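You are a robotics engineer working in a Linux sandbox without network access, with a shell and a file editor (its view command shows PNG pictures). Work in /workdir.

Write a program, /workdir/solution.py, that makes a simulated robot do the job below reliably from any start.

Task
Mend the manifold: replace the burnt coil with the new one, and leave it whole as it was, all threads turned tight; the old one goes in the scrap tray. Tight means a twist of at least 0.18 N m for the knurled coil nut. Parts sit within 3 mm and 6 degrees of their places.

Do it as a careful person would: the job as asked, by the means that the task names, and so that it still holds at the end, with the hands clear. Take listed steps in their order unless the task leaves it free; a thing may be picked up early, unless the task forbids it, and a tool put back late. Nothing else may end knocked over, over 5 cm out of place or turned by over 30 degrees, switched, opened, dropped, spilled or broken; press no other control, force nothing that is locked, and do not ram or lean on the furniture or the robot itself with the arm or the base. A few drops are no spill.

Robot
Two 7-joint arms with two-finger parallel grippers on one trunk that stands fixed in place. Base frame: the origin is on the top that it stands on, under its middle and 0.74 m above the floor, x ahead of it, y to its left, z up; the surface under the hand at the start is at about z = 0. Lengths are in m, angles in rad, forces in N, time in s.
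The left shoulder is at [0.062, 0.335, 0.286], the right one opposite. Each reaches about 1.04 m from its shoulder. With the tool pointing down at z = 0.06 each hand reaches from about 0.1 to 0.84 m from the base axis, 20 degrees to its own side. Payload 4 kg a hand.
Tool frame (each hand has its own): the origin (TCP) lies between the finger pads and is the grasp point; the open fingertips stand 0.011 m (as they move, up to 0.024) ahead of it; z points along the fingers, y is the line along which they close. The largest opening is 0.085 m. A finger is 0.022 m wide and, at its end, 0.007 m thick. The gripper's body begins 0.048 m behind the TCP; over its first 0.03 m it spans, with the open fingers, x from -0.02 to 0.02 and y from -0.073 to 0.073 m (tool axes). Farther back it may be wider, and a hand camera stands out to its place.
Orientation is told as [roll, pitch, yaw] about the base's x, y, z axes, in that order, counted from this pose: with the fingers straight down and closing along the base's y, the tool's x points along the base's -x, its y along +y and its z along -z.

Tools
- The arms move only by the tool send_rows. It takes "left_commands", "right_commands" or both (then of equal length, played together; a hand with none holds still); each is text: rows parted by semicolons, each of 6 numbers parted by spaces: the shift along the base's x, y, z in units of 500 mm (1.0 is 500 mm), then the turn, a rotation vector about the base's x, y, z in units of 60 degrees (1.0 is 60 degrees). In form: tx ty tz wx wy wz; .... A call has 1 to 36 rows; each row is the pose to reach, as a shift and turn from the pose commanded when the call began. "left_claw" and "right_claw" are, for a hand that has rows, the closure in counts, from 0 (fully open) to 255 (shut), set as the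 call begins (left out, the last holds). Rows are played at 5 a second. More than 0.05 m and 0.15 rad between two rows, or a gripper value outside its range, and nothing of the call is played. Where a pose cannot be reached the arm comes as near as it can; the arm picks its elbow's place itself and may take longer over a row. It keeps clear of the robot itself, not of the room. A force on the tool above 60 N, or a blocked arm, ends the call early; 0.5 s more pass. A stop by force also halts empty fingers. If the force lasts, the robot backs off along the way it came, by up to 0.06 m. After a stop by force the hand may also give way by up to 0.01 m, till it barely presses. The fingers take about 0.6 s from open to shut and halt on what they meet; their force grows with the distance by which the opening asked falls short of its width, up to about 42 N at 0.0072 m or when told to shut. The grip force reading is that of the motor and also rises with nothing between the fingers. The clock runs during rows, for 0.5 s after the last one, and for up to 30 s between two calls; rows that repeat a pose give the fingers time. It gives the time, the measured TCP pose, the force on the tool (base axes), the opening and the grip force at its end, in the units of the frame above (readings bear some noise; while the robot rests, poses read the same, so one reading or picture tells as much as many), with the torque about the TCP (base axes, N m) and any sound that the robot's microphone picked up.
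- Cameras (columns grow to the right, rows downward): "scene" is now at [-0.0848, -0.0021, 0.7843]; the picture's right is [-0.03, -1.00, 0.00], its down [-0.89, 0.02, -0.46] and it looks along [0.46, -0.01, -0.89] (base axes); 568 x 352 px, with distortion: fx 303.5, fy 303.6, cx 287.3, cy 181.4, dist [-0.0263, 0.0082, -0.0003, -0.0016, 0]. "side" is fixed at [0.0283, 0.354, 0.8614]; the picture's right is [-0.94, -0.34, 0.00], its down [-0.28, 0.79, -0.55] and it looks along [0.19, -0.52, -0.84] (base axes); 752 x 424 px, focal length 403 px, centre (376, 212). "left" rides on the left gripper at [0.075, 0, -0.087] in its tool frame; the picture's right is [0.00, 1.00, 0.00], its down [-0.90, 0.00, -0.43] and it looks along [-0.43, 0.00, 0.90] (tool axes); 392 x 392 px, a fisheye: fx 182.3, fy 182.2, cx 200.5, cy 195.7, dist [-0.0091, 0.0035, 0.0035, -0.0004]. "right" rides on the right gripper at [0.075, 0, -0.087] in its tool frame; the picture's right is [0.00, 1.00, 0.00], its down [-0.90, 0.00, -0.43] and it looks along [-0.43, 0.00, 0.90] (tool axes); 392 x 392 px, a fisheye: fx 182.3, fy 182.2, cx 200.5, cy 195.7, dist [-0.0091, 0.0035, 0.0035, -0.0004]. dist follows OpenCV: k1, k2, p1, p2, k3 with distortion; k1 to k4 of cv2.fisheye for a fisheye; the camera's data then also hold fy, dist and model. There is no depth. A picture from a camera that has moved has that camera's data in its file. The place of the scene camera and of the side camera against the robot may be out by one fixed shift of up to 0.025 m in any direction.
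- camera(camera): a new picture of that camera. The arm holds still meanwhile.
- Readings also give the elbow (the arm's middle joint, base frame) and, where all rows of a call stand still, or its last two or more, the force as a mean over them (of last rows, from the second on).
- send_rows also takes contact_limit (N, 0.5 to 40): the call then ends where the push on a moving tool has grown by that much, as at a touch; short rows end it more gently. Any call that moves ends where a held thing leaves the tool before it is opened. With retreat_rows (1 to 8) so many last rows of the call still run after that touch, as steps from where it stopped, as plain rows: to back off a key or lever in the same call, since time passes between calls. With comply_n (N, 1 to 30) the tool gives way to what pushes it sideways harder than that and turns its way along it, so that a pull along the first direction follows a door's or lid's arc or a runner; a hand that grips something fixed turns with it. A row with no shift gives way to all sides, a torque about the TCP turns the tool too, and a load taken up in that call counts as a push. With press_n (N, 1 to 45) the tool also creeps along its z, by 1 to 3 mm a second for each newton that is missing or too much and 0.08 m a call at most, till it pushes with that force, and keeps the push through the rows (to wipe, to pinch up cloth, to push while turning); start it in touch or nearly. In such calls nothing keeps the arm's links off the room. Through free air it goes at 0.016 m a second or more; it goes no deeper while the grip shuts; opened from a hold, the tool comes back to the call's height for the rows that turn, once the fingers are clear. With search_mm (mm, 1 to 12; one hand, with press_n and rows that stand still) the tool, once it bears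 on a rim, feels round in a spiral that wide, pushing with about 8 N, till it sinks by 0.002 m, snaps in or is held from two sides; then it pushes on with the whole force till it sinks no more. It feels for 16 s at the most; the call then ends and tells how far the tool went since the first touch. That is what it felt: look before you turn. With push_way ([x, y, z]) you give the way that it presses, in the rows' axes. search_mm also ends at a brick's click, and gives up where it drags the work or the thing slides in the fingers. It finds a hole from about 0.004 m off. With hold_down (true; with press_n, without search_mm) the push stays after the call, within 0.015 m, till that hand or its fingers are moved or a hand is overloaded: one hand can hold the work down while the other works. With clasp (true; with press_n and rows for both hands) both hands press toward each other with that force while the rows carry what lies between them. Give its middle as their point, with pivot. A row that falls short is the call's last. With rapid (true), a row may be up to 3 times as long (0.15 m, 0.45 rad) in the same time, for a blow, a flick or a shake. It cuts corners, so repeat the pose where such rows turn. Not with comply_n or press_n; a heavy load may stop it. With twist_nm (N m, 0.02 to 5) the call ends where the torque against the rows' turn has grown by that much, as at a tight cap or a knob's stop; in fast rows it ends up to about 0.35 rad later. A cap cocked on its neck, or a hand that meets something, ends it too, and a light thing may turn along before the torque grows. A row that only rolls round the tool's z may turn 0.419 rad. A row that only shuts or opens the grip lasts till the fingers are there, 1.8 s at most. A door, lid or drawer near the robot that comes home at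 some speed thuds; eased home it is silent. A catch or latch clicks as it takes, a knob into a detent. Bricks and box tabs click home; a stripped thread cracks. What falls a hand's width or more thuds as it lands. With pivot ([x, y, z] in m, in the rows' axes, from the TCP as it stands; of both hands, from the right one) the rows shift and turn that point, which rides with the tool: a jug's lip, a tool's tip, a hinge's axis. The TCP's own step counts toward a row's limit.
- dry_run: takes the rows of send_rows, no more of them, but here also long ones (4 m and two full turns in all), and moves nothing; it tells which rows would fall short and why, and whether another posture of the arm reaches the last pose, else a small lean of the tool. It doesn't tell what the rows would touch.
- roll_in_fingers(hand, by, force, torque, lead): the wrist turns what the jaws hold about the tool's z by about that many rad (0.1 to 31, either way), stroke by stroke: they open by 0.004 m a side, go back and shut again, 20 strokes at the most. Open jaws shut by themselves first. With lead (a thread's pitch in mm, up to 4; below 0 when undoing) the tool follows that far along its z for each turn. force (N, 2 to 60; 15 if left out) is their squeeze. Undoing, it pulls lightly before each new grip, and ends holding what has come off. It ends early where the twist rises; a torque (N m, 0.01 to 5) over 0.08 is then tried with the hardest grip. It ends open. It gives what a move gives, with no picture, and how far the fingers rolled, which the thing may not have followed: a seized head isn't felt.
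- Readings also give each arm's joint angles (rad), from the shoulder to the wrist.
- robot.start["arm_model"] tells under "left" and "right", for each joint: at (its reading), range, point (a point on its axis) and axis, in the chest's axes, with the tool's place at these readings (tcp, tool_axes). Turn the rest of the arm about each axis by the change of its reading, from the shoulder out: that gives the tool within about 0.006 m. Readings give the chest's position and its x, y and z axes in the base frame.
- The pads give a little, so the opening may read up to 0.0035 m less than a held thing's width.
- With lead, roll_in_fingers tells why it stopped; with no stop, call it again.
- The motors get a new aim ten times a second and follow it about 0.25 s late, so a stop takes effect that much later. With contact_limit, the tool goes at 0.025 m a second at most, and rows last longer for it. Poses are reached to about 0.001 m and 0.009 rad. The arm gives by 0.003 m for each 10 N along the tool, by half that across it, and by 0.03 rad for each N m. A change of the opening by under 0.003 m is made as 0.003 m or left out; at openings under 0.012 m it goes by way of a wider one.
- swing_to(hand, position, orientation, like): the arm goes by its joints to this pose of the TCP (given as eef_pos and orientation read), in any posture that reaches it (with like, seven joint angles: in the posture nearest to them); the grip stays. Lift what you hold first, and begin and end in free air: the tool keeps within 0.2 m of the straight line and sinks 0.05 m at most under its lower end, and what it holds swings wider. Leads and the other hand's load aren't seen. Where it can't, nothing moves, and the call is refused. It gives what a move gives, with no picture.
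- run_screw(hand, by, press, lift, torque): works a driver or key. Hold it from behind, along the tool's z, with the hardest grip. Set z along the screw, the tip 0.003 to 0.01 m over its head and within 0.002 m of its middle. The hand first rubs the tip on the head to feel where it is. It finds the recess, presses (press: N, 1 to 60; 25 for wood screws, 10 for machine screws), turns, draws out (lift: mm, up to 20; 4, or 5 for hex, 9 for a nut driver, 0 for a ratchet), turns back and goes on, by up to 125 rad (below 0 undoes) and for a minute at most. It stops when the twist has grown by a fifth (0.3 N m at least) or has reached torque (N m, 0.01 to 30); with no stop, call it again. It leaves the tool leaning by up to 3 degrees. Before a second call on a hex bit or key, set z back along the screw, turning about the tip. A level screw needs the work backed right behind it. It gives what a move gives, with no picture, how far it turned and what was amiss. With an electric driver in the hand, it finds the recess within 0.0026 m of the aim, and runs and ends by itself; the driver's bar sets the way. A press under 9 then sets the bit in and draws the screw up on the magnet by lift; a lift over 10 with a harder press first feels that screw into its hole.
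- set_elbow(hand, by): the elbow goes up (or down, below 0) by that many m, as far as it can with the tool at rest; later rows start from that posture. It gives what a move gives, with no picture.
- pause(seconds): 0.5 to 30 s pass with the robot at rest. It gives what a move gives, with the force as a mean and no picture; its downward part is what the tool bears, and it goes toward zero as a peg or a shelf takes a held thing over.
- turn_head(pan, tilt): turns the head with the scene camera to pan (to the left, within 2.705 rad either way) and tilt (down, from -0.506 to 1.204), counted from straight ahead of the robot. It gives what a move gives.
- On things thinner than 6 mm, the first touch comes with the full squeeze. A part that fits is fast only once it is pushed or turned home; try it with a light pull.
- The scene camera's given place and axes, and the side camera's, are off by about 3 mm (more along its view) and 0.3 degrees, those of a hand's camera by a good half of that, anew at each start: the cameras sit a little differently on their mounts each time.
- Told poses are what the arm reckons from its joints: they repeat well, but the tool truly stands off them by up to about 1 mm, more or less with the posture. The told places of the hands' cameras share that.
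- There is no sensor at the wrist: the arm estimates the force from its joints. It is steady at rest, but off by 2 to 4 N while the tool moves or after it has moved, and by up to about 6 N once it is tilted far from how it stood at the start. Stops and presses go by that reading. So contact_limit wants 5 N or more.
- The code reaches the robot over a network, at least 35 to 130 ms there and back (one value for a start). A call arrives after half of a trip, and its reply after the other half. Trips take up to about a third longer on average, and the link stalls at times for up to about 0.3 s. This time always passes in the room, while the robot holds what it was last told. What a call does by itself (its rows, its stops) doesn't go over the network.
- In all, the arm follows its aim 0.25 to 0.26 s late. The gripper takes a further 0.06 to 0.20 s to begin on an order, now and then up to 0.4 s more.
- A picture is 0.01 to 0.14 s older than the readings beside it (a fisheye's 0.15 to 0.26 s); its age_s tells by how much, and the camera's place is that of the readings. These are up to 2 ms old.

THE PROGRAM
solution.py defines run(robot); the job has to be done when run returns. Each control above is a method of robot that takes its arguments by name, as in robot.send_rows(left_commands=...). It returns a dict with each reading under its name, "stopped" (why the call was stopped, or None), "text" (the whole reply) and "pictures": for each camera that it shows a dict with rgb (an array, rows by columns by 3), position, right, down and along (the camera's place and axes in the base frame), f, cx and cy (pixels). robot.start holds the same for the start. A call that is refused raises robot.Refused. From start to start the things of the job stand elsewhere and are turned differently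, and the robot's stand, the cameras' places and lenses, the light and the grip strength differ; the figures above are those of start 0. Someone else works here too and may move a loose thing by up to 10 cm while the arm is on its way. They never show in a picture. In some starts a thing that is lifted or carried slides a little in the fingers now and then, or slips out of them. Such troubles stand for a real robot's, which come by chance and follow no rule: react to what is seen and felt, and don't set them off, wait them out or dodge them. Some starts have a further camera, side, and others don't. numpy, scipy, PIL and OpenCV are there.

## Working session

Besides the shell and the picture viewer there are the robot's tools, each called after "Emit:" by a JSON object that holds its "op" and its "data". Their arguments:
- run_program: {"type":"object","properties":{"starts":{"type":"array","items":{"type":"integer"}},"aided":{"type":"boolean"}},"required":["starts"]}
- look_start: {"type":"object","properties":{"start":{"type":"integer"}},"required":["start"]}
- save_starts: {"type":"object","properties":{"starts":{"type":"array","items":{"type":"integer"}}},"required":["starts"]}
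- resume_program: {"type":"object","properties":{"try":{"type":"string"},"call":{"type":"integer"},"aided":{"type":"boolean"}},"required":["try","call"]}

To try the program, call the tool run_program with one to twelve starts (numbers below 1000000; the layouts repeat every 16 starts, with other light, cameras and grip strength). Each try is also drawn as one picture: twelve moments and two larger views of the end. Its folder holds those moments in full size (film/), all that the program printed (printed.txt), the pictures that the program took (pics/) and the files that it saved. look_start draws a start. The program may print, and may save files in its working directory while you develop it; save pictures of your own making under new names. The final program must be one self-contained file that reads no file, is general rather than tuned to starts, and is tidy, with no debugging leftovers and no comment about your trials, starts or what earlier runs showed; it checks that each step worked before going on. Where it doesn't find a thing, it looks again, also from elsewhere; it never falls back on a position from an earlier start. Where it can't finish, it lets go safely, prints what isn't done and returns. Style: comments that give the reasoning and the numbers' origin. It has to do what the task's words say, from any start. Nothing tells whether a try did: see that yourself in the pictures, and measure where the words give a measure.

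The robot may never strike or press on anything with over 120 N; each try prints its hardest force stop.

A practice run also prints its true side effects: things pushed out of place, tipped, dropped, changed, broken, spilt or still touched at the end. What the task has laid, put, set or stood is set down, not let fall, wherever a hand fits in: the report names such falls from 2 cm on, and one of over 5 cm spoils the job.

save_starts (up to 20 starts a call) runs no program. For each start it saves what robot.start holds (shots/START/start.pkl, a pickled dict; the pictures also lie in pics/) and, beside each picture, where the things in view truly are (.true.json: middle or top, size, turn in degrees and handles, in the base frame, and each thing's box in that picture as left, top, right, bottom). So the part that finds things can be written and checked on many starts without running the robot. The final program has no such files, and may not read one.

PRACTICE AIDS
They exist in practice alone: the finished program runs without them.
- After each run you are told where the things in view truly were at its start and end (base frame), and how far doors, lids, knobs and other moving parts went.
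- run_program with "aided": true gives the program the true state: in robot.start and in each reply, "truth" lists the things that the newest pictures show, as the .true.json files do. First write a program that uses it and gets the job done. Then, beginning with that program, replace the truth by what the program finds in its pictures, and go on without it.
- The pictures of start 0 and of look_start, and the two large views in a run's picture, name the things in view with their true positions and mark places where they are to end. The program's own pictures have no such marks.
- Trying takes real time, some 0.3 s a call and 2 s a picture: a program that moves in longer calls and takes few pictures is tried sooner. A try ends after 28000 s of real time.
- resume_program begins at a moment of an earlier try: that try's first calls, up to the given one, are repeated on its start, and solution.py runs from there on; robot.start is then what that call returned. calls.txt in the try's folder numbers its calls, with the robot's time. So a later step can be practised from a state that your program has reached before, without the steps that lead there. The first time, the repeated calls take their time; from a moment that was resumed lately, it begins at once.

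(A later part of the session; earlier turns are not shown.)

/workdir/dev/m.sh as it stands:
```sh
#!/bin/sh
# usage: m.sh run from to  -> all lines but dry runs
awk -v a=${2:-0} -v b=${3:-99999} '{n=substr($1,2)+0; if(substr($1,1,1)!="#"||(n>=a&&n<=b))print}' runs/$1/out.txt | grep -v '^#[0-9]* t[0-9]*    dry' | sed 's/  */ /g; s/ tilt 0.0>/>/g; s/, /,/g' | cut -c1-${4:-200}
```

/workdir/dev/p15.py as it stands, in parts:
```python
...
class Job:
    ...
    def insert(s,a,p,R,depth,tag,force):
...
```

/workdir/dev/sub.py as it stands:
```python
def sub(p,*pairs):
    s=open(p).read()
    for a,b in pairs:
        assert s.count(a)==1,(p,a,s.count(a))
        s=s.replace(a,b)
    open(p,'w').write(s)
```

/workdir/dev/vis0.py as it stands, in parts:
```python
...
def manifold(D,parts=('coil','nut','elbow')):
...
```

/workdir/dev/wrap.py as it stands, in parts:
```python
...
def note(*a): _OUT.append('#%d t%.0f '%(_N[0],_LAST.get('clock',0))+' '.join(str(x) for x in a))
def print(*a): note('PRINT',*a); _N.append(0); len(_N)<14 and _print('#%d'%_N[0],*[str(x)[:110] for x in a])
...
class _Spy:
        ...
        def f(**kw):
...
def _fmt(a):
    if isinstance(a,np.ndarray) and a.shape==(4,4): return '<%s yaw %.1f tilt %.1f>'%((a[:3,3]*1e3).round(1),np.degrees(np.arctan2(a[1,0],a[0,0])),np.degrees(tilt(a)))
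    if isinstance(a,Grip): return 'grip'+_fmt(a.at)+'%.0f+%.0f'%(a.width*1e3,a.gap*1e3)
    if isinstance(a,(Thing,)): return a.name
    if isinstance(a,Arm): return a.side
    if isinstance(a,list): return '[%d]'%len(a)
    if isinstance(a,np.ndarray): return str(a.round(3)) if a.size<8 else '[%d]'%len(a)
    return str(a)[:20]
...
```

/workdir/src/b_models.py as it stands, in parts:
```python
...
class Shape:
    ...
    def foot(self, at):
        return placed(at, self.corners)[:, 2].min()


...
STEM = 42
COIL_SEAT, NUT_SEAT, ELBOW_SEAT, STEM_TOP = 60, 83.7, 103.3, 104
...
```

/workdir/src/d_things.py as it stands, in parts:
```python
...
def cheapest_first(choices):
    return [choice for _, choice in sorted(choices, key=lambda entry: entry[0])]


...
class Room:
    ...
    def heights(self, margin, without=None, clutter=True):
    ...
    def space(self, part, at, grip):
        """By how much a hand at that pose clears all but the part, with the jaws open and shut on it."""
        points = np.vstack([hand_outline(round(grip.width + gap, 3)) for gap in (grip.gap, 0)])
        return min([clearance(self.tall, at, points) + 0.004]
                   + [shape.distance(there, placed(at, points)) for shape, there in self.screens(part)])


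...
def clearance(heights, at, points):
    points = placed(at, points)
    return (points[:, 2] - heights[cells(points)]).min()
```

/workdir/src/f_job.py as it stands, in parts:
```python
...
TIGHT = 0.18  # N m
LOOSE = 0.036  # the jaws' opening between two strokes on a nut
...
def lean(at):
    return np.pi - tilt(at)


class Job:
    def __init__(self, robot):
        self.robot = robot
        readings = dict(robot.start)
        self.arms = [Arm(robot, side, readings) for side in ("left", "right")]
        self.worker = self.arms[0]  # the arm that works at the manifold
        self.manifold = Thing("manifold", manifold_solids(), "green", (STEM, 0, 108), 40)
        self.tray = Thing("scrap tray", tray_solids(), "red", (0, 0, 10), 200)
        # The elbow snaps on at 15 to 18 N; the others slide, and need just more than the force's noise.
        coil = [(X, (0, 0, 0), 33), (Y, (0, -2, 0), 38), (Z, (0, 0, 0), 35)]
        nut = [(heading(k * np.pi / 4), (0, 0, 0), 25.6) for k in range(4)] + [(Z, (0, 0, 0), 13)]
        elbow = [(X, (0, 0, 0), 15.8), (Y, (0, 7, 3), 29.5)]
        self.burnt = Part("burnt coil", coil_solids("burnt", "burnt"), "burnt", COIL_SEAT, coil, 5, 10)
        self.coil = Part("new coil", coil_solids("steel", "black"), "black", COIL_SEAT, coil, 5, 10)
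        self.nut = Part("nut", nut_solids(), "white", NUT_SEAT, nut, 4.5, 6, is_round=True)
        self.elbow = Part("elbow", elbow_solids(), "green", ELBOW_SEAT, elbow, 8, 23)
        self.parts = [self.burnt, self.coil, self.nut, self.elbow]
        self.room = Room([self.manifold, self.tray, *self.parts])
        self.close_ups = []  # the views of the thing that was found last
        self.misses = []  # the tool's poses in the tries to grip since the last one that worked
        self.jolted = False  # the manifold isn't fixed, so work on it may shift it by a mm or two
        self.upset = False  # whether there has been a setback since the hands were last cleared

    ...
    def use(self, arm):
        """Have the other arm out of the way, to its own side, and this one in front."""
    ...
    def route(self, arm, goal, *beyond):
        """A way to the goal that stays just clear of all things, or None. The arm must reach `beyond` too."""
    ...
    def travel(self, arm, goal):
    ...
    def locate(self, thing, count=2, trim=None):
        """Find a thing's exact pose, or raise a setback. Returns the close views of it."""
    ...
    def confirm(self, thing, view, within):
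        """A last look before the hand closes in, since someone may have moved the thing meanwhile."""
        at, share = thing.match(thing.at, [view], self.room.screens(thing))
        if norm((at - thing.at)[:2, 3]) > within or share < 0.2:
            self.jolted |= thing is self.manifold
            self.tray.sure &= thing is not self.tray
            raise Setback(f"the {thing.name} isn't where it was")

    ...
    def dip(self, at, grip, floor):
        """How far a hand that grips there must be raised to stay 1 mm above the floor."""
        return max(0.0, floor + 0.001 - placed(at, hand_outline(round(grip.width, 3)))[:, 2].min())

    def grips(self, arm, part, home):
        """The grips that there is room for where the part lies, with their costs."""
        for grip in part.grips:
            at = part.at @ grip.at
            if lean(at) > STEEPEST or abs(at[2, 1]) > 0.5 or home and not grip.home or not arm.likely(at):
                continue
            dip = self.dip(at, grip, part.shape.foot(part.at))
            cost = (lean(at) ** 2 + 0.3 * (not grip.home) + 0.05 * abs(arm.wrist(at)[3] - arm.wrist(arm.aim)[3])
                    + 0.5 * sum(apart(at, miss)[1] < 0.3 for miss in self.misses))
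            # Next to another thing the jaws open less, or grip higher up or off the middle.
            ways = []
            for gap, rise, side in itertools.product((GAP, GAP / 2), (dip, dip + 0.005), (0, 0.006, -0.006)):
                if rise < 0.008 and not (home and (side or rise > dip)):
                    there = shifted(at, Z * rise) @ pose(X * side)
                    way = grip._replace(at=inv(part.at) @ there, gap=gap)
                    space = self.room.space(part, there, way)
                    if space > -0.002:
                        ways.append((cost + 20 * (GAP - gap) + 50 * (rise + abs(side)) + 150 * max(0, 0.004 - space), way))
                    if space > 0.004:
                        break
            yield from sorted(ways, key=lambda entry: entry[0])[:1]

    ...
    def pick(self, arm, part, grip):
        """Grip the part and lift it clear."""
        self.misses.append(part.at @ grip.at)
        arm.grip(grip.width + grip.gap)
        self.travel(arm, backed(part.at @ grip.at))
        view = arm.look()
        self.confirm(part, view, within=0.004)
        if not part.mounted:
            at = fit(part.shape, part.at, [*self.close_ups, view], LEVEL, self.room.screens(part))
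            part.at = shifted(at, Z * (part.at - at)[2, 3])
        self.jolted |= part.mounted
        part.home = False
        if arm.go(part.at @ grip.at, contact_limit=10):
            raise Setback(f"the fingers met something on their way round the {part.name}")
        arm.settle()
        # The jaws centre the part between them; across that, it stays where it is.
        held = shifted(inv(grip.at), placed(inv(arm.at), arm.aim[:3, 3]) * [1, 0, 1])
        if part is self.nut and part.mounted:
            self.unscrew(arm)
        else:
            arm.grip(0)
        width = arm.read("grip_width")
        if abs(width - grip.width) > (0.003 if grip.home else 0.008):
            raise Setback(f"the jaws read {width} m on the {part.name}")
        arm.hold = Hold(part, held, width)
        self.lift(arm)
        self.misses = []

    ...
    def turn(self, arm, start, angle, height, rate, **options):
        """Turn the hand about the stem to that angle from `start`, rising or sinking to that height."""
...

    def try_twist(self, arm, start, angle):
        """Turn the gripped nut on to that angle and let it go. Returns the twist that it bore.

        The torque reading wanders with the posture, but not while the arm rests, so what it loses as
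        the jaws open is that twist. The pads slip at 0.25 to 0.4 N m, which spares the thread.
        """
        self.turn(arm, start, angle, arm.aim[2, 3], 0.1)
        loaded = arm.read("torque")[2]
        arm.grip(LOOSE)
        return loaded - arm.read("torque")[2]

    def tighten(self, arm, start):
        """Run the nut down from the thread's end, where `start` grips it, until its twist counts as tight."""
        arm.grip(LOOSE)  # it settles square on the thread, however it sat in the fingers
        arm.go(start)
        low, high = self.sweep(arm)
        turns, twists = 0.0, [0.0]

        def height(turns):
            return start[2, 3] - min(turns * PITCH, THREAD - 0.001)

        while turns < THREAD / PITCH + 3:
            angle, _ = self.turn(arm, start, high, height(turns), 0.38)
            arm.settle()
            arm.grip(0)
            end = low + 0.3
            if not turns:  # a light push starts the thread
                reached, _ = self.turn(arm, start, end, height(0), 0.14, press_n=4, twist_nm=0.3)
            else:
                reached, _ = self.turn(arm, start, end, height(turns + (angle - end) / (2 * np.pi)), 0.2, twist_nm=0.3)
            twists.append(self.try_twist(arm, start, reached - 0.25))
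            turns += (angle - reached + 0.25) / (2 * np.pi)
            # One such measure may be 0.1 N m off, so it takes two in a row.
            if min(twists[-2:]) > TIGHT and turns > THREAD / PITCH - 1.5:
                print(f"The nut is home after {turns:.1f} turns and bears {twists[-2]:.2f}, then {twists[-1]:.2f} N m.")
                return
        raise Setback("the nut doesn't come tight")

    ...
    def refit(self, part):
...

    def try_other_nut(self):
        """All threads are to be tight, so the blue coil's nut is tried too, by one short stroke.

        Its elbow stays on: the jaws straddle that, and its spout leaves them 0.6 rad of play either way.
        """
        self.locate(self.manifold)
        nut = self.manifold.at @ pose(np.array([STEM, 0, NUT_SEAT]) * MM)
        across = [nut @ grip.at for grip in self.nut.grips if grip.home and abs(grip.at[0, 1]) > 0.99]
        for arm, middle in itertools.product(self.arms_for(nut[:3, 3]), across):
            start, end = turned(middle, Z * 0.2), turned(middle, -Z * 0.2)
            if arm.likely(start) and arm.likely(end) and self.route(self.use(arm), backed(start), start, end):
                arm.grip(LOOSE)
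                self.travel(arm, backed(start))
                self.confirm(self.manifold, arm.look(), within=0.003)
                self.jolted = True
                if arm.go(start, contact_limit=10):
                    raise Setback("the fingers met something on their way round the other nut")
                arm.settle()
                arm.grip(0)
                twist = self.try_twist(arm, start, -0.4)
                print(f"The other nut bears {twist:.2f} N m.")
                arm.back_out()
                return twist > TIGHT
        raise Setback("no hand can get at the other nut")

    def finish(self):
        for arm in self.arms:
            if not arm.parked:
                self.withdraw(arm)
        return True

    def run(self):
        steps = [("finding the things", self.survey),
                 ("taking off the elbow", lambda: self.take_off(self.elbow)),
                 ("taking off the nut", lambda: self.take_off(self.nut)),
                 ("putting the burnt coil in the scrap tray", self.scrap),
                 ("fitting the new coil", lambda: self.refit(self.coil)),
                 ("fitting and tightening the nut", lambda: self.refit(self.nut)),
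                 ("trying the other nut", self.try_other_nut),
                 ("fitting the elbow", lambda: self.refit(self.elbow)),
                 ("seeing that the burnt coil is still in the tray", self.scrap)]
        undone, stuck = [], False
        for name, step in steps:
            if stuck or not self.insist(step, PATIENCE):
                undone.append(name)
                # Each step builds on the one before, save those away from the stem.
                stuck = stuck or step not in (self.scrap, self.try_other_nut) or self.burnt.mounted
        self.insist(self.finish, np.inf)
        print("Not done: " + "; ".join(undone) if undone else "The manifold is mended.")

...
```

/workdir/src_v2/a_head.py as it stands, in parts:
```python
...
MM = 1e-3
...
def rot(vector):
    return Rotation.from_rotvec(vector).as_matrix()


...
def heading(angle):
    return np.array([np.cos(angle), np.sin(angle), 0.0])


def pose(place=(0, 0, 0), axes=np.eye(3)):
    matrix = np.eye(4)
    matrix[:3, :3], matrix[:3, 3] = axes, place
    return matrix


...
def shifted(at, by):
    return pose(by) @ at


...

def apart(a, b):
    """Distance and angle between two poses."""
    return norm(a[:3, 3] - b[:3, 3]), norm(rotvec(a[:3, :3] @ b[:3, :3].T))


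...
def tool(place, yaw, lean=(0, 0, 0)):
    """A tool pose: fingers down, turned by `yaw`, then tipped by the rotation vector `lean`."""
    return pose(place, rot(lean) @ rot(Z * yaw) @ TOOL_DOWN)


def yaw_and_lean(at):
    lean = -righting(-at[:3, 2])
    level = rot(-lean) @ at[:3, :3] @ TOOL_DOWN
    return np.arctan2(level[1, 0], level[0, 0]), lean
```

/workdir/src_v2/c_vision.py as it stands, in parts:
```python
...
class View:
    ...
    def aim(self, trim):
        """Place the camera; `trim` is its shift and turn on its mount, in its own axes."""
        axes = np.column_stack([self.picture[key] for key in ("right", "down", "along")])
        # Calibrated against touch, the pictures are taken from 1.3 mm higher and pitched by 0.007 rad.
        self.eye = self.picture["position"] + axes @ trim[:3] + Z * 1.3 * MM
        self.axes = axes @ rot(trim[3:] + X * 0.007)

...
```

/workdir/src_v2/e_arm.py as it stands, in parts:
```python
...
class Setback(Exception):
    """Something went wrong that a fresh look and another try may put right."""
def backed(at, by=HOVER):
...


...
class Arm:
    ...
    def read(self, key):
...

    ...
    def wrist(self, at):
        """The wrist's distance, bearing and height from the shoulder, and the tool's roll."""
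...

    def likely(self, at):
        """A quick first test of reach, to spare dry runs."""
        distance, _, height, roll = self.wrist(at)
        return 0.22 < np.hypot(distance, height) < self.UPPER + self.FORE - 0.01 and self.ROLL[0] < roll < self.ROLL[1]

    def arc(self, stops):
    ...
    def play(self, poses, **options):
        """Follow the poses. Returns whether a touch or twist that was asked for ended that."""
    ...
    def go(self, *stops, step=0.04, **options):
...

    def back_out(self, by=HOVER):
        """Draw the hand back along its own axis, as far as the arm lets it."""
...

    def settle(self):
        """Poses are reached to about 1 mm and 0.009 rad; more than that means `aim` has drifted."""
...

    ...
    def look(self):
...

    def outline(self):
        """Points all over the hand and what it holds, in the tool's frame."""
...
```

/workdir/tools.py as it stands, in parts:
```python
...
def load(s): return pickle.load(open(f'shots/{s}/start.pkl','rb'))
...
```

Emit:
{"op": "run_program", "data": {"starts": [2,3,12,7], "aided": true}}

```text
start 2: the program ran to its end; ended at 206 s after 148 calls; force stops 0; side effects: none; picture: runs/025_start2/film.png
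truly, at the start (base frame, m): manifold base middle [0.236, -0.311, 0.052], turned -70.0 degrees; new coil middle [0.145, -0.11, 0.026], turned -29.0 degrees; blue coil middle [0.248, -0.351, 0.06], turned -70.0 degrees; knurled coil nut middle [0.222, -0.271, 0.084], turned -70.0 degrees; drain elbow middle [0.228, -0.269, 0.103], turned -70.0 degrees; knurled coil nut middle [0.25, -0.35, 0.084], turned -70.0 degrees; drain elbow middle [0.257, -0.348, 0.103], turned -70.0 degrees; burnt coil middle [0.22, -0.272, 0.06], turned -70.0 degrees; scrap top [0.107, -0.577, 0.004], turned -69.0 degrees; manifold leaflet middle [0.486, -0.419, 0.133], turned -90.0 degrees; scrap tray middle [0.107, -0.577, 0.015], turned -69.0 degrees; panel dial middle [0.279, 0.12, 0.017], turned -90.0 degrees; display bezel middle [0.319, 0.155, 0.013], turned -90.0 degrees
truly, at the end (base frame, m): manifold base middle [0.236, -0.311, 0.052], turned -70.0 degrees; new coil middle [0.145, -0.11, 0.026], turned -29.0 degrees; blue coil middle [0.248, -0.351, 0.06], turned -70.0 degrees; knurled coil nut middle [0.222, -0.271, 0.084], turned -70.0 degrees; drain elbow middle [0.228, -0.269, 0.103], turned -70.0 degrees; knurled coil nut middle [0.25, -0.35, 0.083], turned -93.0 degrees; drain elbow middle [0.257, -0.348, 0.103], turned -70.0 degrees; burnt coil middle [0.22, -0.272, 0.06], turned -70.0 degrees; scrap top [0.107, -0.577, 0.004], turned -69.0 degrees; manifold leaflet middle [0.486, -0.419, 0.133], turned -90.0 degrees; spare coil board middle [0.178, -0.124, 0.004], turned -80.0 degrees; scrap tray middle [0.107, -0.577, 0.015], turned -69.0 degrees
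#40 The other nut bears 0.45 N m.
#58 The other nut bears 0.46 N m.
#76 The other nut bears 0.27 N m.
#94 The other nut bears 0.35 N m.
#112 The other nut bears 0.44 N m.
CAPPED

start 3: the program ran to its end; ended at 227 s after 151 calls; force stops 0; side effects: none; picture: runs/025_start3/film.png
truly, at the start (base frame, m): manifold base middle [0.171, 0.043, 0.052], turned -74.0 degrees; new coil middle [0.161, 0.298, 0.026], turned 95.0 degrees; blue coil middle [0.181, 0.002, 0.06], turned -74.0 degrees; knurled coil nut middle [0.16, 0.083, 0.084], turned -74.0 degrees; drain elbow middle [0.166, 0.085, 0.103], turned -74.0 degrees; knurled coil nut middle [0.182, 0.003, 0.084], turned -74.0 degrees; drain elbow middle [0.189, 0.004, 0.103], turned -74.0 degrees; burnt coil middle [0.158, 0.083, 0.06], turned -74.0 degrees; scrap top [0.194, -0.172, 0.004], turned -121.0 degrees; manifold leaflet middle [0.487, 0.054, 0.133], turned -106.0 degrees; scrap tray middle [0.194, -0.172, 0.015], turned -121.0 degrees; spare coil board middle [0.218, 0.281, 0.004], turned -54.0 degrees; panel dial middle [0.279, 0.52, 0.017], turned -90.0 degrees; display bezel middle [0.319, 0.555, 0.013], turned -90.0 degrees; trim ring middle [0.231, 0.52, 0.018], turned -90.0 degrees
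truly, at the end (base frame, m): manifold base middle [0.171, 0.043, 0.052], turned -74.0 degrees; new coil middle [0.161, 0.298, 0.026], turned 95.0 degrees; blue coil middle [0.18, 0.002, 0.06], turned -74.0 degrees; knurled coil nut middle [0.16, 0.083, 0.084], turned -74.0 degrees; drain elbow middle [0.166, 0.085, 0.103], turned -74.0 degrees; knurled coil nut middle [0.182, 0.002, 0.083], turned -97.0 degrees; drain elbow middle [0.189, 0.004, 0.103], turned -74.0 degrees; burnt coil middle [0.158, 0.083, 0.06], turned -74.0 degrees; scrap top [0.194, -0.172, 0.004], turned -121.0 degrees; scrap tray middle [0.194, -0.172, 0.015], turned -121.0 degrees; manifold leaflet middle [0.487, 0.054, 0.133], turned -106.0 degrees; spare coil board middle [0.218, 0.281, 0.004], turned -54.0 degrees
#42 The other nut bears 0.43 N m.
#60 The other nut bears 0.30 N m.
#78 The other nut bears 0.51 N m.
#96 The other nut bears 0.17 N m.
#114 The other nut bears 0.39 N m.
CAPPED

start 12: the program ran to its end; ended at 698 s after 341 calls; force stops 0; side effects: none; picture: runs/025_start12/film.png
truly, at the start (base frame, m): manifold base middle [0.244, -0.34, 0.052], turned -86.0 degrees; new coil middle [0.143, -0.079, 0.026], turned 140.0 degrees; blue coil middle [0.245, -0.382, 0.06], turned -86.0 degrees; knurled coil nut middle [0.241, -0.298, 0.084], turned -86.0 degrees; drain elbow middle [0.248, -0.298, 0.103], turned -86.0 degrees; knurled coil nut middle [0.247, -0.382, 0.084], turned -86.0 degrees; drain elbow middle [0.254, -0.382, 0.103], turned -86.0 degrees; burnt coil middle [0.239, -0.298, 0.06], turned -86.0 degrees; scrap top [0.142, -0.551, 0.004], turned -88.0 degrees; manifold leaflet middle [0.441, -0.484, 0.133], turned -90.0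 degrees; display bezel middle [0.319, 0.155, 0.013], turned -90.0 degrees; panel dial middle [0.279, 0.12, 0.017], turned -90.0 degrees; fascia middle [0.391, 0.25, 0.02], turned -90.0 degrees
truly, at the end (base frame, m): manifold base middle [0.244, -0.34, 0.052], turned -86.0 degrees; new coil middle [0.143, -0.079, 0.026], turned 140.0 degrees; blue coil middle [0.245, -0.382, 0.06], turned -86.0 degrees; knurled coil nut middle [0.241, -0.298, 0.084], turned -86.0 degrees; drain elbow middle [0.248, -0.298, 0.103], turned -86.0 degrees; knurled coil nut middle [0.247, -0.382, 0.084], turned -86.0 degrees; drain elbow middle [0.254, -0.382, 0.103], turned -86.0 degrees; burnt coil middle [0.239, -0.298, 0.06], turned -86.0 degrees; scrap top [0.142, -0.551, 0.004], turned -88.0 degrees; manifold leaflet middle [0.441, -0.484, 0.133], turned -90.0 degrees
#40 Setback: out of reach
#61 Setback: out of reach
#82 Setback: out of reach
#103 Setback: out of reach
#124 Setback: out of reach
#145 Setback: out of reach
#166 Setback: out of reach
#172 Setback: it found no way there; nothing moved
#189 Setback: out of reach
#210 Setback: out of reach
#231 Setback: out of reach

start 7: the program ran to its end; ended at 867 s after 370 calls; force stops 0; side effects: none; picture: runs/025_start7/film.png
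truly, at the start (base frame, m): manifold base middle [0.228, -0.33, 0.052], turned -54.0 degrees; new coil middle [0.139, -0.153, 0.026], turned -142.0 degrees; blue coil middle [0.252, -0.365, 0.06], turned -54.0 degrees; knurled coil nut middle [0.203, -0.296, 0.084], turned -54.0 degrees; drain elbow middle [0.209, -0.292, 0.103], turned -54.0 degrees; knurled coil nut middle [0.253, -0.364, 0.084], turned -54.0 degrees; drain elbow middle [0.259, -0.36, 0.103], turned -54.0 degrees; burnt coil middle [0.202, -0.298, 0.06], turned -54.0 degrees; scrap top [0.165, -0.583, 0.004], turned -60.0 degrees; manifold leaflet middle [0.492, -0.263, 0.133], turned -106.0 degrees; scrap tray middle [0.165, -0.583, 0.015], turned -60.0 degrees; panel dial middle [0.279, 0.12, 0.017], turned -90.0 degrees; display bezel middle [0.319, 0.155, 0.013], turned -90.0 degrees
truly, at the end (base frame, m): manifold base middle [0.228, -0.33, 0.052], turned -54.0 degrees; new coil middle [0.139, -0.153, 0.026], turned -142.0 degrees; blue coil middle [0.252, -0.365, 0.06], turned -54.0 degrees; knurled coil nut middle [0.203, -0.296, 0.084], turned -54.0 degrees; drain elbow middle [0.209, -0.292, 0.103], turned -54.0 degrees; knurled coil nut middle [0.253, -0.364, 0.084], turned -54.0 degrees; drain elbow middle [0.259, -0.36, 0.103], turned -54.0 degrees; burnt coil middle [0.202, -0.298, 0.06], turned -54.0 degrees; scrap top [0.165, -0.583, 0.004], turned -60.0 degrees; manifold leaflet middle [0.492, -0.263, 0.133], turned -106.0 degrees
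#40 Setback: the fingers met something on their way round the other nut
#61 Setback: the fingers met something on their way round the other nut
#82 Setback: the fingers met something on their way round the other nut
#103 Setback: the fingers met something on their way round the other nut
#124 Setback: the fingers met something on their way round the other nut
#145 Setback: the fingers met something on their way round the other nut
#166 Setback: the fingers met something on their way round the other nut
#187 Setback: the fingers met something on their way round the other nut
#208 Setback: the fingers met something on their way round the other nut
#229 Setback: the fingers met something on their way round the other nut
#250 Setback: the fingers met something on their way round the other nut
```

```bash
cd /workdir && for s in 2 3 12 7; do echo $s; grep -h 'PROBE\|Trace\|Error\|PRINT' runs/025_start$s/out.txt | cut -c1-100; done
```

```text
2
#40 t86 PRINT The other nut bears 0.45 N m.
#43 t89 PROBE  The other nut bears 0.45 N m. [-22.   0.   0.   0.]
#58 t117 PRINT The other nut bears 0.46 N m.
#61 t119 PROBE  The other nut bears 0.46 N m. [-23.   0.   0.   0.]
#76 t146 PRINT The other nut bears 0.27 N m.
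#79 t149 PROBE  The other nut bears 0.27 N m. [-23.   0.   0.   0.]
#94 t175 PRINT The other nut bears 0.35 N m.
#97 t178 PROBE  The other nut bears 0.35 N m. [-23.   0.   0.   0.]
#112 t204 PRINT The other nut bears 0.44 N m.
#115 t206 PROBE  The other nut bears 0.44 N m. [-23.   0.   0.   0.]
3
#42 t110 PRINT The other nut bears 0.43 N m.
#45 t113 PROBE  The other nut bears 0.43 N m. [-22.   0.   0.   0.]
#60 t139 PRINT The other nut bears 0.30 N m.
#63 t142 PROBE  The other nut bears 0.30 N m. [-23.   0.   0.   0.]
#78 t167 PRINT The other nut bears 0.51 N m.
#81 t170 PROBE  The other nut bears 0.51 N m. [-23.   0.   0.   0.]
#96 t195 PRINT The other nut bears 0.17 N m.
#99 t198 PROBE  The other nut bears 0.17 N m. [-23.   0.   0.   0.]
#114 t224 PRINT The other nut bears 0.39 N m.
#117 t227 PROBE  The other nut bears 0.39 N m. [-23.   0.   0.   0.]
12
#40 t101 PRINT Setback: out of reach
#61 t164 PRINT Setback: out of reach
#82 t220 PRINT Setback: out of reach
#103 t276 PRINT Setback: out of reach
#124 t338 PRINT Setback: out of reach
#145 t396 PRINT Setback: out of reach
#166 t454 PRINT Setback: out of reach
#172 t465 PRINT Setback: it found no way there; nothing moved
#189 t516 PRINT Setback: out of reach
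#210 t576 PRINT Setback: out of reach
#231 t635 PRINT Setback: out of reach
#252 t693 PRINT Setback: out of reach
#255 t698 PRINT Not done: taking off the elbow; taking off the nut; putting the burnt coil in the sc
7
#40 t107 PRINT Setback: the fingers met something on their way round the other nut
#61 t173 PRINT Setback: the fingers met something on their way round the other nut
#82 t242 PRINT Setback: the fingers met something on their way round the other nut
#103 t309 PRINT Setback: the fingers met something on their way round the other nut
#124 t380 PRINT Setback: the fingers met something on their way round the other nut
#145 t449 PRINT Setback: the fingers met something on their way round the other nut
#166 t517 PRINT Setback: the fingers met something on their way round the other nut
#187 t591 PRINT Setback: the fingers met something on their way round the other nut
#208 t659 PRINT Setback: the fingers met something on their way round the other nut
#229 t727 PRINT Setback: the fingers met something on their way round the other nut
#250 t795 PRINT Setback: the fingers met something on their way round the other nut
#271 t861 PRINT Setback: the fingers met something on their way round the other nut
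#274 t866 PRINT Not done: taking off the elbow; taking off the nut; putting the burnt coil in the sc
```

```bash
cd /workdir && sh dev/m.sh 025_start12 31 41 230; sh dev/m.sh 025_start7 31 41 230; python3 - <<'E'
import pickle
for r in ('12','7'):
    L=pickle.load(open(f'runs/025_start{r}/log.pkl','rb'))
    print([e for e in L if e['n']==40][0]['text'][:900])
E
```

```text
#32 t72 recognise -> manifold shots<9 <[ 244.4 -341.4 0. ] yaw -85.8> s 4178 0.63 ERR [ 0.4 -1.4 0. ] true yaw -86 tilt 0 cpu 0.6
#33 t75 send_ l 8 [0.2111,-0.1938,0.3906] [0.0,0.0,2.09] F [0.1,0.9,1.2] Tz -0.32 w 0.0848 q3 -0.2 
#34 t83 swing l 1 [0.0475,0.8151,0.4202] [0.0,-0.0,-1.54] F [1.6,1.4,-0.4] Tz -0.19 w 0.0848 q3 0.0 
#35 t91 swing r 1 [0.2979,-0.0373,0.4202] [-0.0,0.0,-2.25] F [-0.6,-0.5,0.1] Tz 0.11 w 0.0851 q3 -0.0 
#36 t92 send_ r 3 {'right_claw': 147} [0.298,-0.0372,0.4197] [0.0,0.0,-2.25] F [-1.2,-1.3,0.0] Tz 0.06 w 0.0363 q3 -0.0 
#37 t97 send_ r 19 [0.2468,-0.3834,0.149] [-0.0,0.0,-2.87] F [-0.1,0.5,1.4] Tz 0.04 w 0.0363 q3 0.5 
#39 t98 confirm manifold [ 1.4 0.2 -3.1] s 2425 0.66
#40 t101 send_ r 2 {'contact_limit': 10} [0.2476,-0.3835,0.122] [-0.0,0.0,-2.87] F [0.1,-1.5,0.3] Tz 0.02 w 0.0363 q3 0.0 
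#40 t101 PRINT Setback: out of reach
#40 t101 recover
#41 t102 send_ r 3 {'right_claw': 98} [0.2477,-0.3835,0.122] [-0.0,0.0,-2.87] F [0.2,-1.4,0.3] Tz 0.01 w 0.0525 q3 0.0 
#32 t74 recognise -> manifold shots<9 <[ 227.2 -329.6 0. ] yaw -53.5> s 3844 0.61 ERR [-0.8 0.4 -0. ] true yaw -54 tilt 0 cpu 0.6
#33 t77 send_ l 8 [0.181,-0.2016,0.3903] [0.0,0.0,1.57] F [0.3,-1.7,-0.8] Tz 0.1 w 0.085 q3 -0.4 
#34 t85 swing l 1 [0.0477,0.8148,0.4198] [0.0,-0.0,-1.54] F [1.1,-2.1,-1.0] Tz -0.02 w 0.085 q3 0.0 
#35 t92 swing r 1 [0.2981,-0.0368,0.4199] [0.0,-0.0,-2.24] F [0.6,-1.6,-0.6] Tz 0.1 w 0.085 q3 -0.0 
#36 t94 send_ r 3 {'right_claw': 147} [0.2981,-0.0369,0.42] [0.0,-0.0,-2.24] F [0.7,-1.8,-0.8] Tz 0.1 w 0.0363 q3 -0.0 
#37 t98 send_ r 17 [0.2516,-0.3636,0.149] [-0.0,0.0,-2.3] F [-0.6,-0.3,-1.3] Tz 0.14 w 0.0363 q3 0.4 
#39 t99 confirm manifold [1.8 1.3 2.2] s 2758 0.73
#40 t107 send_ r 2 {'contact_limit': 10} [0.2462,-0.3621,0.113] [-0.05,-0.02,-2.29] F [1.1,-1.8,1.3] Tz 0.08 w 0.0367 q3 1.8 stopped in row 2 (right hand): the force on the tool changed by as much as was asked; the 
#40 t107 PRINT Setback: the fingers met something on their way round the other nut
#40 t107 recover
#41 t108 send_ r 3 {'right_claw': 97} [0.2462,-0.362,0.1129] [-0.05,-0.02,-2.29] F [0.8,-0.7,-0.4] Tz 0.13 w 0.0526 q3 1.8 
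clock: 100.9
left_eef_pos: [0.0479, 0.8151, 0.4199]
left_orientation: [0.0, -0.005, -1.537]
left_contact_force: [0.9, 1.8, 0.3]
left_torque: [-0.02, -0.14, -0.27]
left_grip_width: 0.0848
left_finger_force: 0.2
left_joint angles: [-1.58, 0.438, 0.035, 0.932, -0.016, 1.777, 0.007]
left_elbow: [0.0531, 0.508, 0.6669]
right_eef_pos: [0.2476, -0.3835, 0.122]
right_orientation: [-0.002, 0.002, -2.869]
right_contact_force: [0.1, -1.5, 0.3]
right_torque: [0.19, 0.0, 0.02]
right_grip_width: 0.0363
right_finger_force: 0.2
right_joint angles: [-0.267, 0.093, 0.023, 2.531, -0.007, 0.517, 0.567]
right_elbow: [0.097, -0.3461, 0.705]
right hand out of reach, approached as far as the arm can: row 2 (row 2: joint 4 at its end (1 is at the shoulder); short by 0.018 m and 0.0 rad)
right joints allow a turn about the tool's z of: [3.665, -2.618]
chest position: [-0.0002, 0.0001, 0.2858]
chest axes: [[1.0, 0
clock: 106.6
left_eef_pos: [0.0482, 0.8146, 0.4199]
left_orientation: [0.003, -0.003, -1.544]
left_contact_force: [0.8, -2.1, -1.4]
left_torque: [0.36, 0.35, -0.06]
left_grip_width: 0.085
left_finger_force: 0.1
left_joint angles: [-1.578, 0.435, 0.042, 0.937, -0.021, 1.773, 0.014]
left_elbow: [0.0531, 0.5069, 0.6669]
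right_eef_pos: [0.2462, -0.3621, 0.113]
right_orientation: [-0.049, -0.023, -2.293]
right_contact_force: [1.1, -1.8, 1.3]
right_torque: [0.01, 0.11, 0.08]
right_grip_width: 0.0367
right_finger_force: 1.1
right_joint angles: [1.843, -0.386, 1.826, 2.548, 0.623, 0.642, 0.309]
right_elbow: [0.114, -0.473, 0.678]
right joints allow a turn about the tool's z of: [0.0, 0.0]
chest position: [-0.0001, -0.0002, 0.2858]
chest axes: [[1.0, 0.0, 0.0], [0.0, 1.0, 0.0], [0.0, 0.0, 1.0]]
head pan, tilt: [-0.812, 1.161]
stopped in row 2 (right hand): the force on the tool changed by as much
```

```bash
cd /workdir && python3 - <<'E'
import sys; sys.path.insert(0,'dev')
from sub import sub
sub('src/e_arm.py',
('''        """A quick first test of reach, to spare dry runs."""
        distance, _, height, roll = self.wrist(at)
        return 0.22 < np.hypot(distance, height) < self.UPPER + self.FORE - 0.01 and self.ROLL[0] < roll < self.ROLL[1]
''','''        """A quick first test of reach. Folded to its end, the elbow leaves the wrist 0.243 m from the shoulder."""
        distance, _, height, roll = self.wrist(at)
        return 0.25 < np.hypot(distance, height) < self.UPPER + self.FORE - 0.01 and self.ROLL[0] < roll < self.ROLL[1]
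'''))
sub('src/a_head.py',
('''def apart(a, b):''','''def swung(at, place, angle):
    """The pose turned about the vertical through a place."""
    return pose(place, rot(Z * angle)) @ shifted(at, -place)


def apart(a, b):'''))
s=open('src/f_job.py').read()
a=s.index('    def try_other_nut(self'); b=s.index('    def finish(self')
s=s[:a]+'''    def try_other_nut(self):
        """All threads are to be tight, so the blue coil's nut gets a stroke too, of 0.4 rad.

        Its elbow stays on: the jaws straddle that, and its spout leaves them 0.6 rad of play either way.
        """
        self.locate(self.manifold)
        nut = self.manifold.at @ pose(np.array([STEM, 0, NUT_SEAT]) * MM)
        axis, choices = nut[:3, 3], []
        for arm, grip in itertools.product(self.arms, self.nut.grips):
            at = shifted(nut @ grip.at, Z * self.dip(nut @ grip.at, grip, self.nut.shape.foot(nut)))
            ends = [swung(at, axis, angle) for angle in (0.2, -0.2)]
            if (abs(grip.at[0, 1]) > 0.99 and lean(at) < 0.6
                    and all(arm.likely(end) and self.room.space(self.manifold, end, grip) > 0 for end in ends)):
                choices.append((lean(at) + 0.2 * arm.parked + self.missed(arm, ends[0]), (arm, *ends)))
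        for arm, start, end in cheapest_first(choices):
            if self.route(self.use(arm), backed(start), start, end):
                self.misses.append((arm, start))
                arm.grip(LOOSE)
                self.travel(arm, backed(start))
                self.confirm(self.manifold, arm.look(), within=0.005)
                if arm.go(start, contact_limit=10):
                    raise Setback("the fingers met something on their way round the other nut")
                arm.settle()
                arm.grip(0)
                twist = self.try_twist(arm, axis, 0.4)
                print(f"The other nut bears {twist:.2f} N m.")
                arm.back_out()
                self.misses = []
                return twist > TIGHT
        raise Setback("no hand can get at the other nut")

'''+s[b:]
open('src/f_job.py','w').write(s)
sub('src/f_job.py',
('''    def try_twist(self, arm, start, angle):
        """Turn the gripped nut on to that angle and let it go. Returns the twist that it bore.
''','''    def try_twist(self, arm, axis, by):
        """Turn a gripped nut on by that angle and let it go. Returns the twist that it bore.
'''),
("        self.turn(arm, start, angle, arm.aim[2, 3], 0.1)\n        loaded","        arm.play([swung(arm.aim, axis, -angle) for angle in np.linspace(0, by, 5)[1:]])\n        loaded"),
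("self.try_twist(arm, start, reached - 0.25)","self.try_twist(arm, start[:3, 3], 0.25)"),
("        self.misses.append(part.at @ grip.at)\n","        self.misses.append((arm, part.at @ grip.at))\n"),
("                    + 0.5 * sum(apart(at, miss)[1] < 0.3 for miss in self.misses))","                    + self.missed(arm, at))"),
("# the tool's poses in the tries to grip since the last one that worked","# arm and pose of each try to grip since the last one that worked"),
('''    def grips(self, arm, part, home):''','''    def missed(self, arm, at):
        """A cost for gripping in a way that has just failed, so that the next try differs."""
        return 0.5 * sum(other is arm and apart(at, miss)[1] < 0.2 for other, miss in self.misses)

    def grips(self, arm, part, home):'''),
('''                 ("trying the other nut", self.try_other_nut),
                 ("fitting the elbow", lambda: self.refit(self.elbow)),
''','''                 ("fitting the elbow", lambda: self.refit(self.elbow)),
                 ("tightening the other nut", self.try_other_nut),
'''))
E
cat > dev/drop.py <<'E'

# forced drops, to practise the recovery
_CAP=2300
def _lift(self,arm,f=Job.lift,state={}):
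    f(self,arm)
    if not state:
        state['rng']=rng=np.random.default_rng(int(_SHOTS[0]['pic']['rgb'].sum()))
        state['todo']={n:int(k) for n,k in list(zip(('new coil','nut','elbow'),(1,rng.integers(1,3),rng.integers(1,3)))) if n!=rng.choice(['nut','elbow','x'])}
        note('DROPS',state['todo'])
    rng=state['rng']; name=arm.hold.part.name
    if name in state['todo']:
        state['todo'][name]-=1
        if state['todo'][name]==0:
            for _ in range(30):
                p=arm.aim[:3,3]*[1,1,0]+np.r_[rng.uniform(-0.07,0.07,2),0]+Z*rng.uniform(0.07,0.11)
                goal=tool(p,yaw_and_lean(arm.aim)[0],heading(rng.uniform(0,6.3))*rng.uniform(0.3,0.8))
                if p[0]<0.1 or not arm.likely(goal): continue
                goal=shifted(goal,Z*max(0,0.015-clearance(self.room.heights(0.012,arm.hold.part),goal,arm.outline())))
                path=self.route(arm,goal)
                if path and goal[2,3]<0.16: break
            else: return
            arm.play(path); note('DROP',name,_fmt(goal)); arm.grip(0.06); arm.grip(0); arm.grip(0)
            raise Setback('forced drop')
Job.lift=_lift
E
./build.sh dev dev/drop.py
```

```text
1603 solution.py
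```

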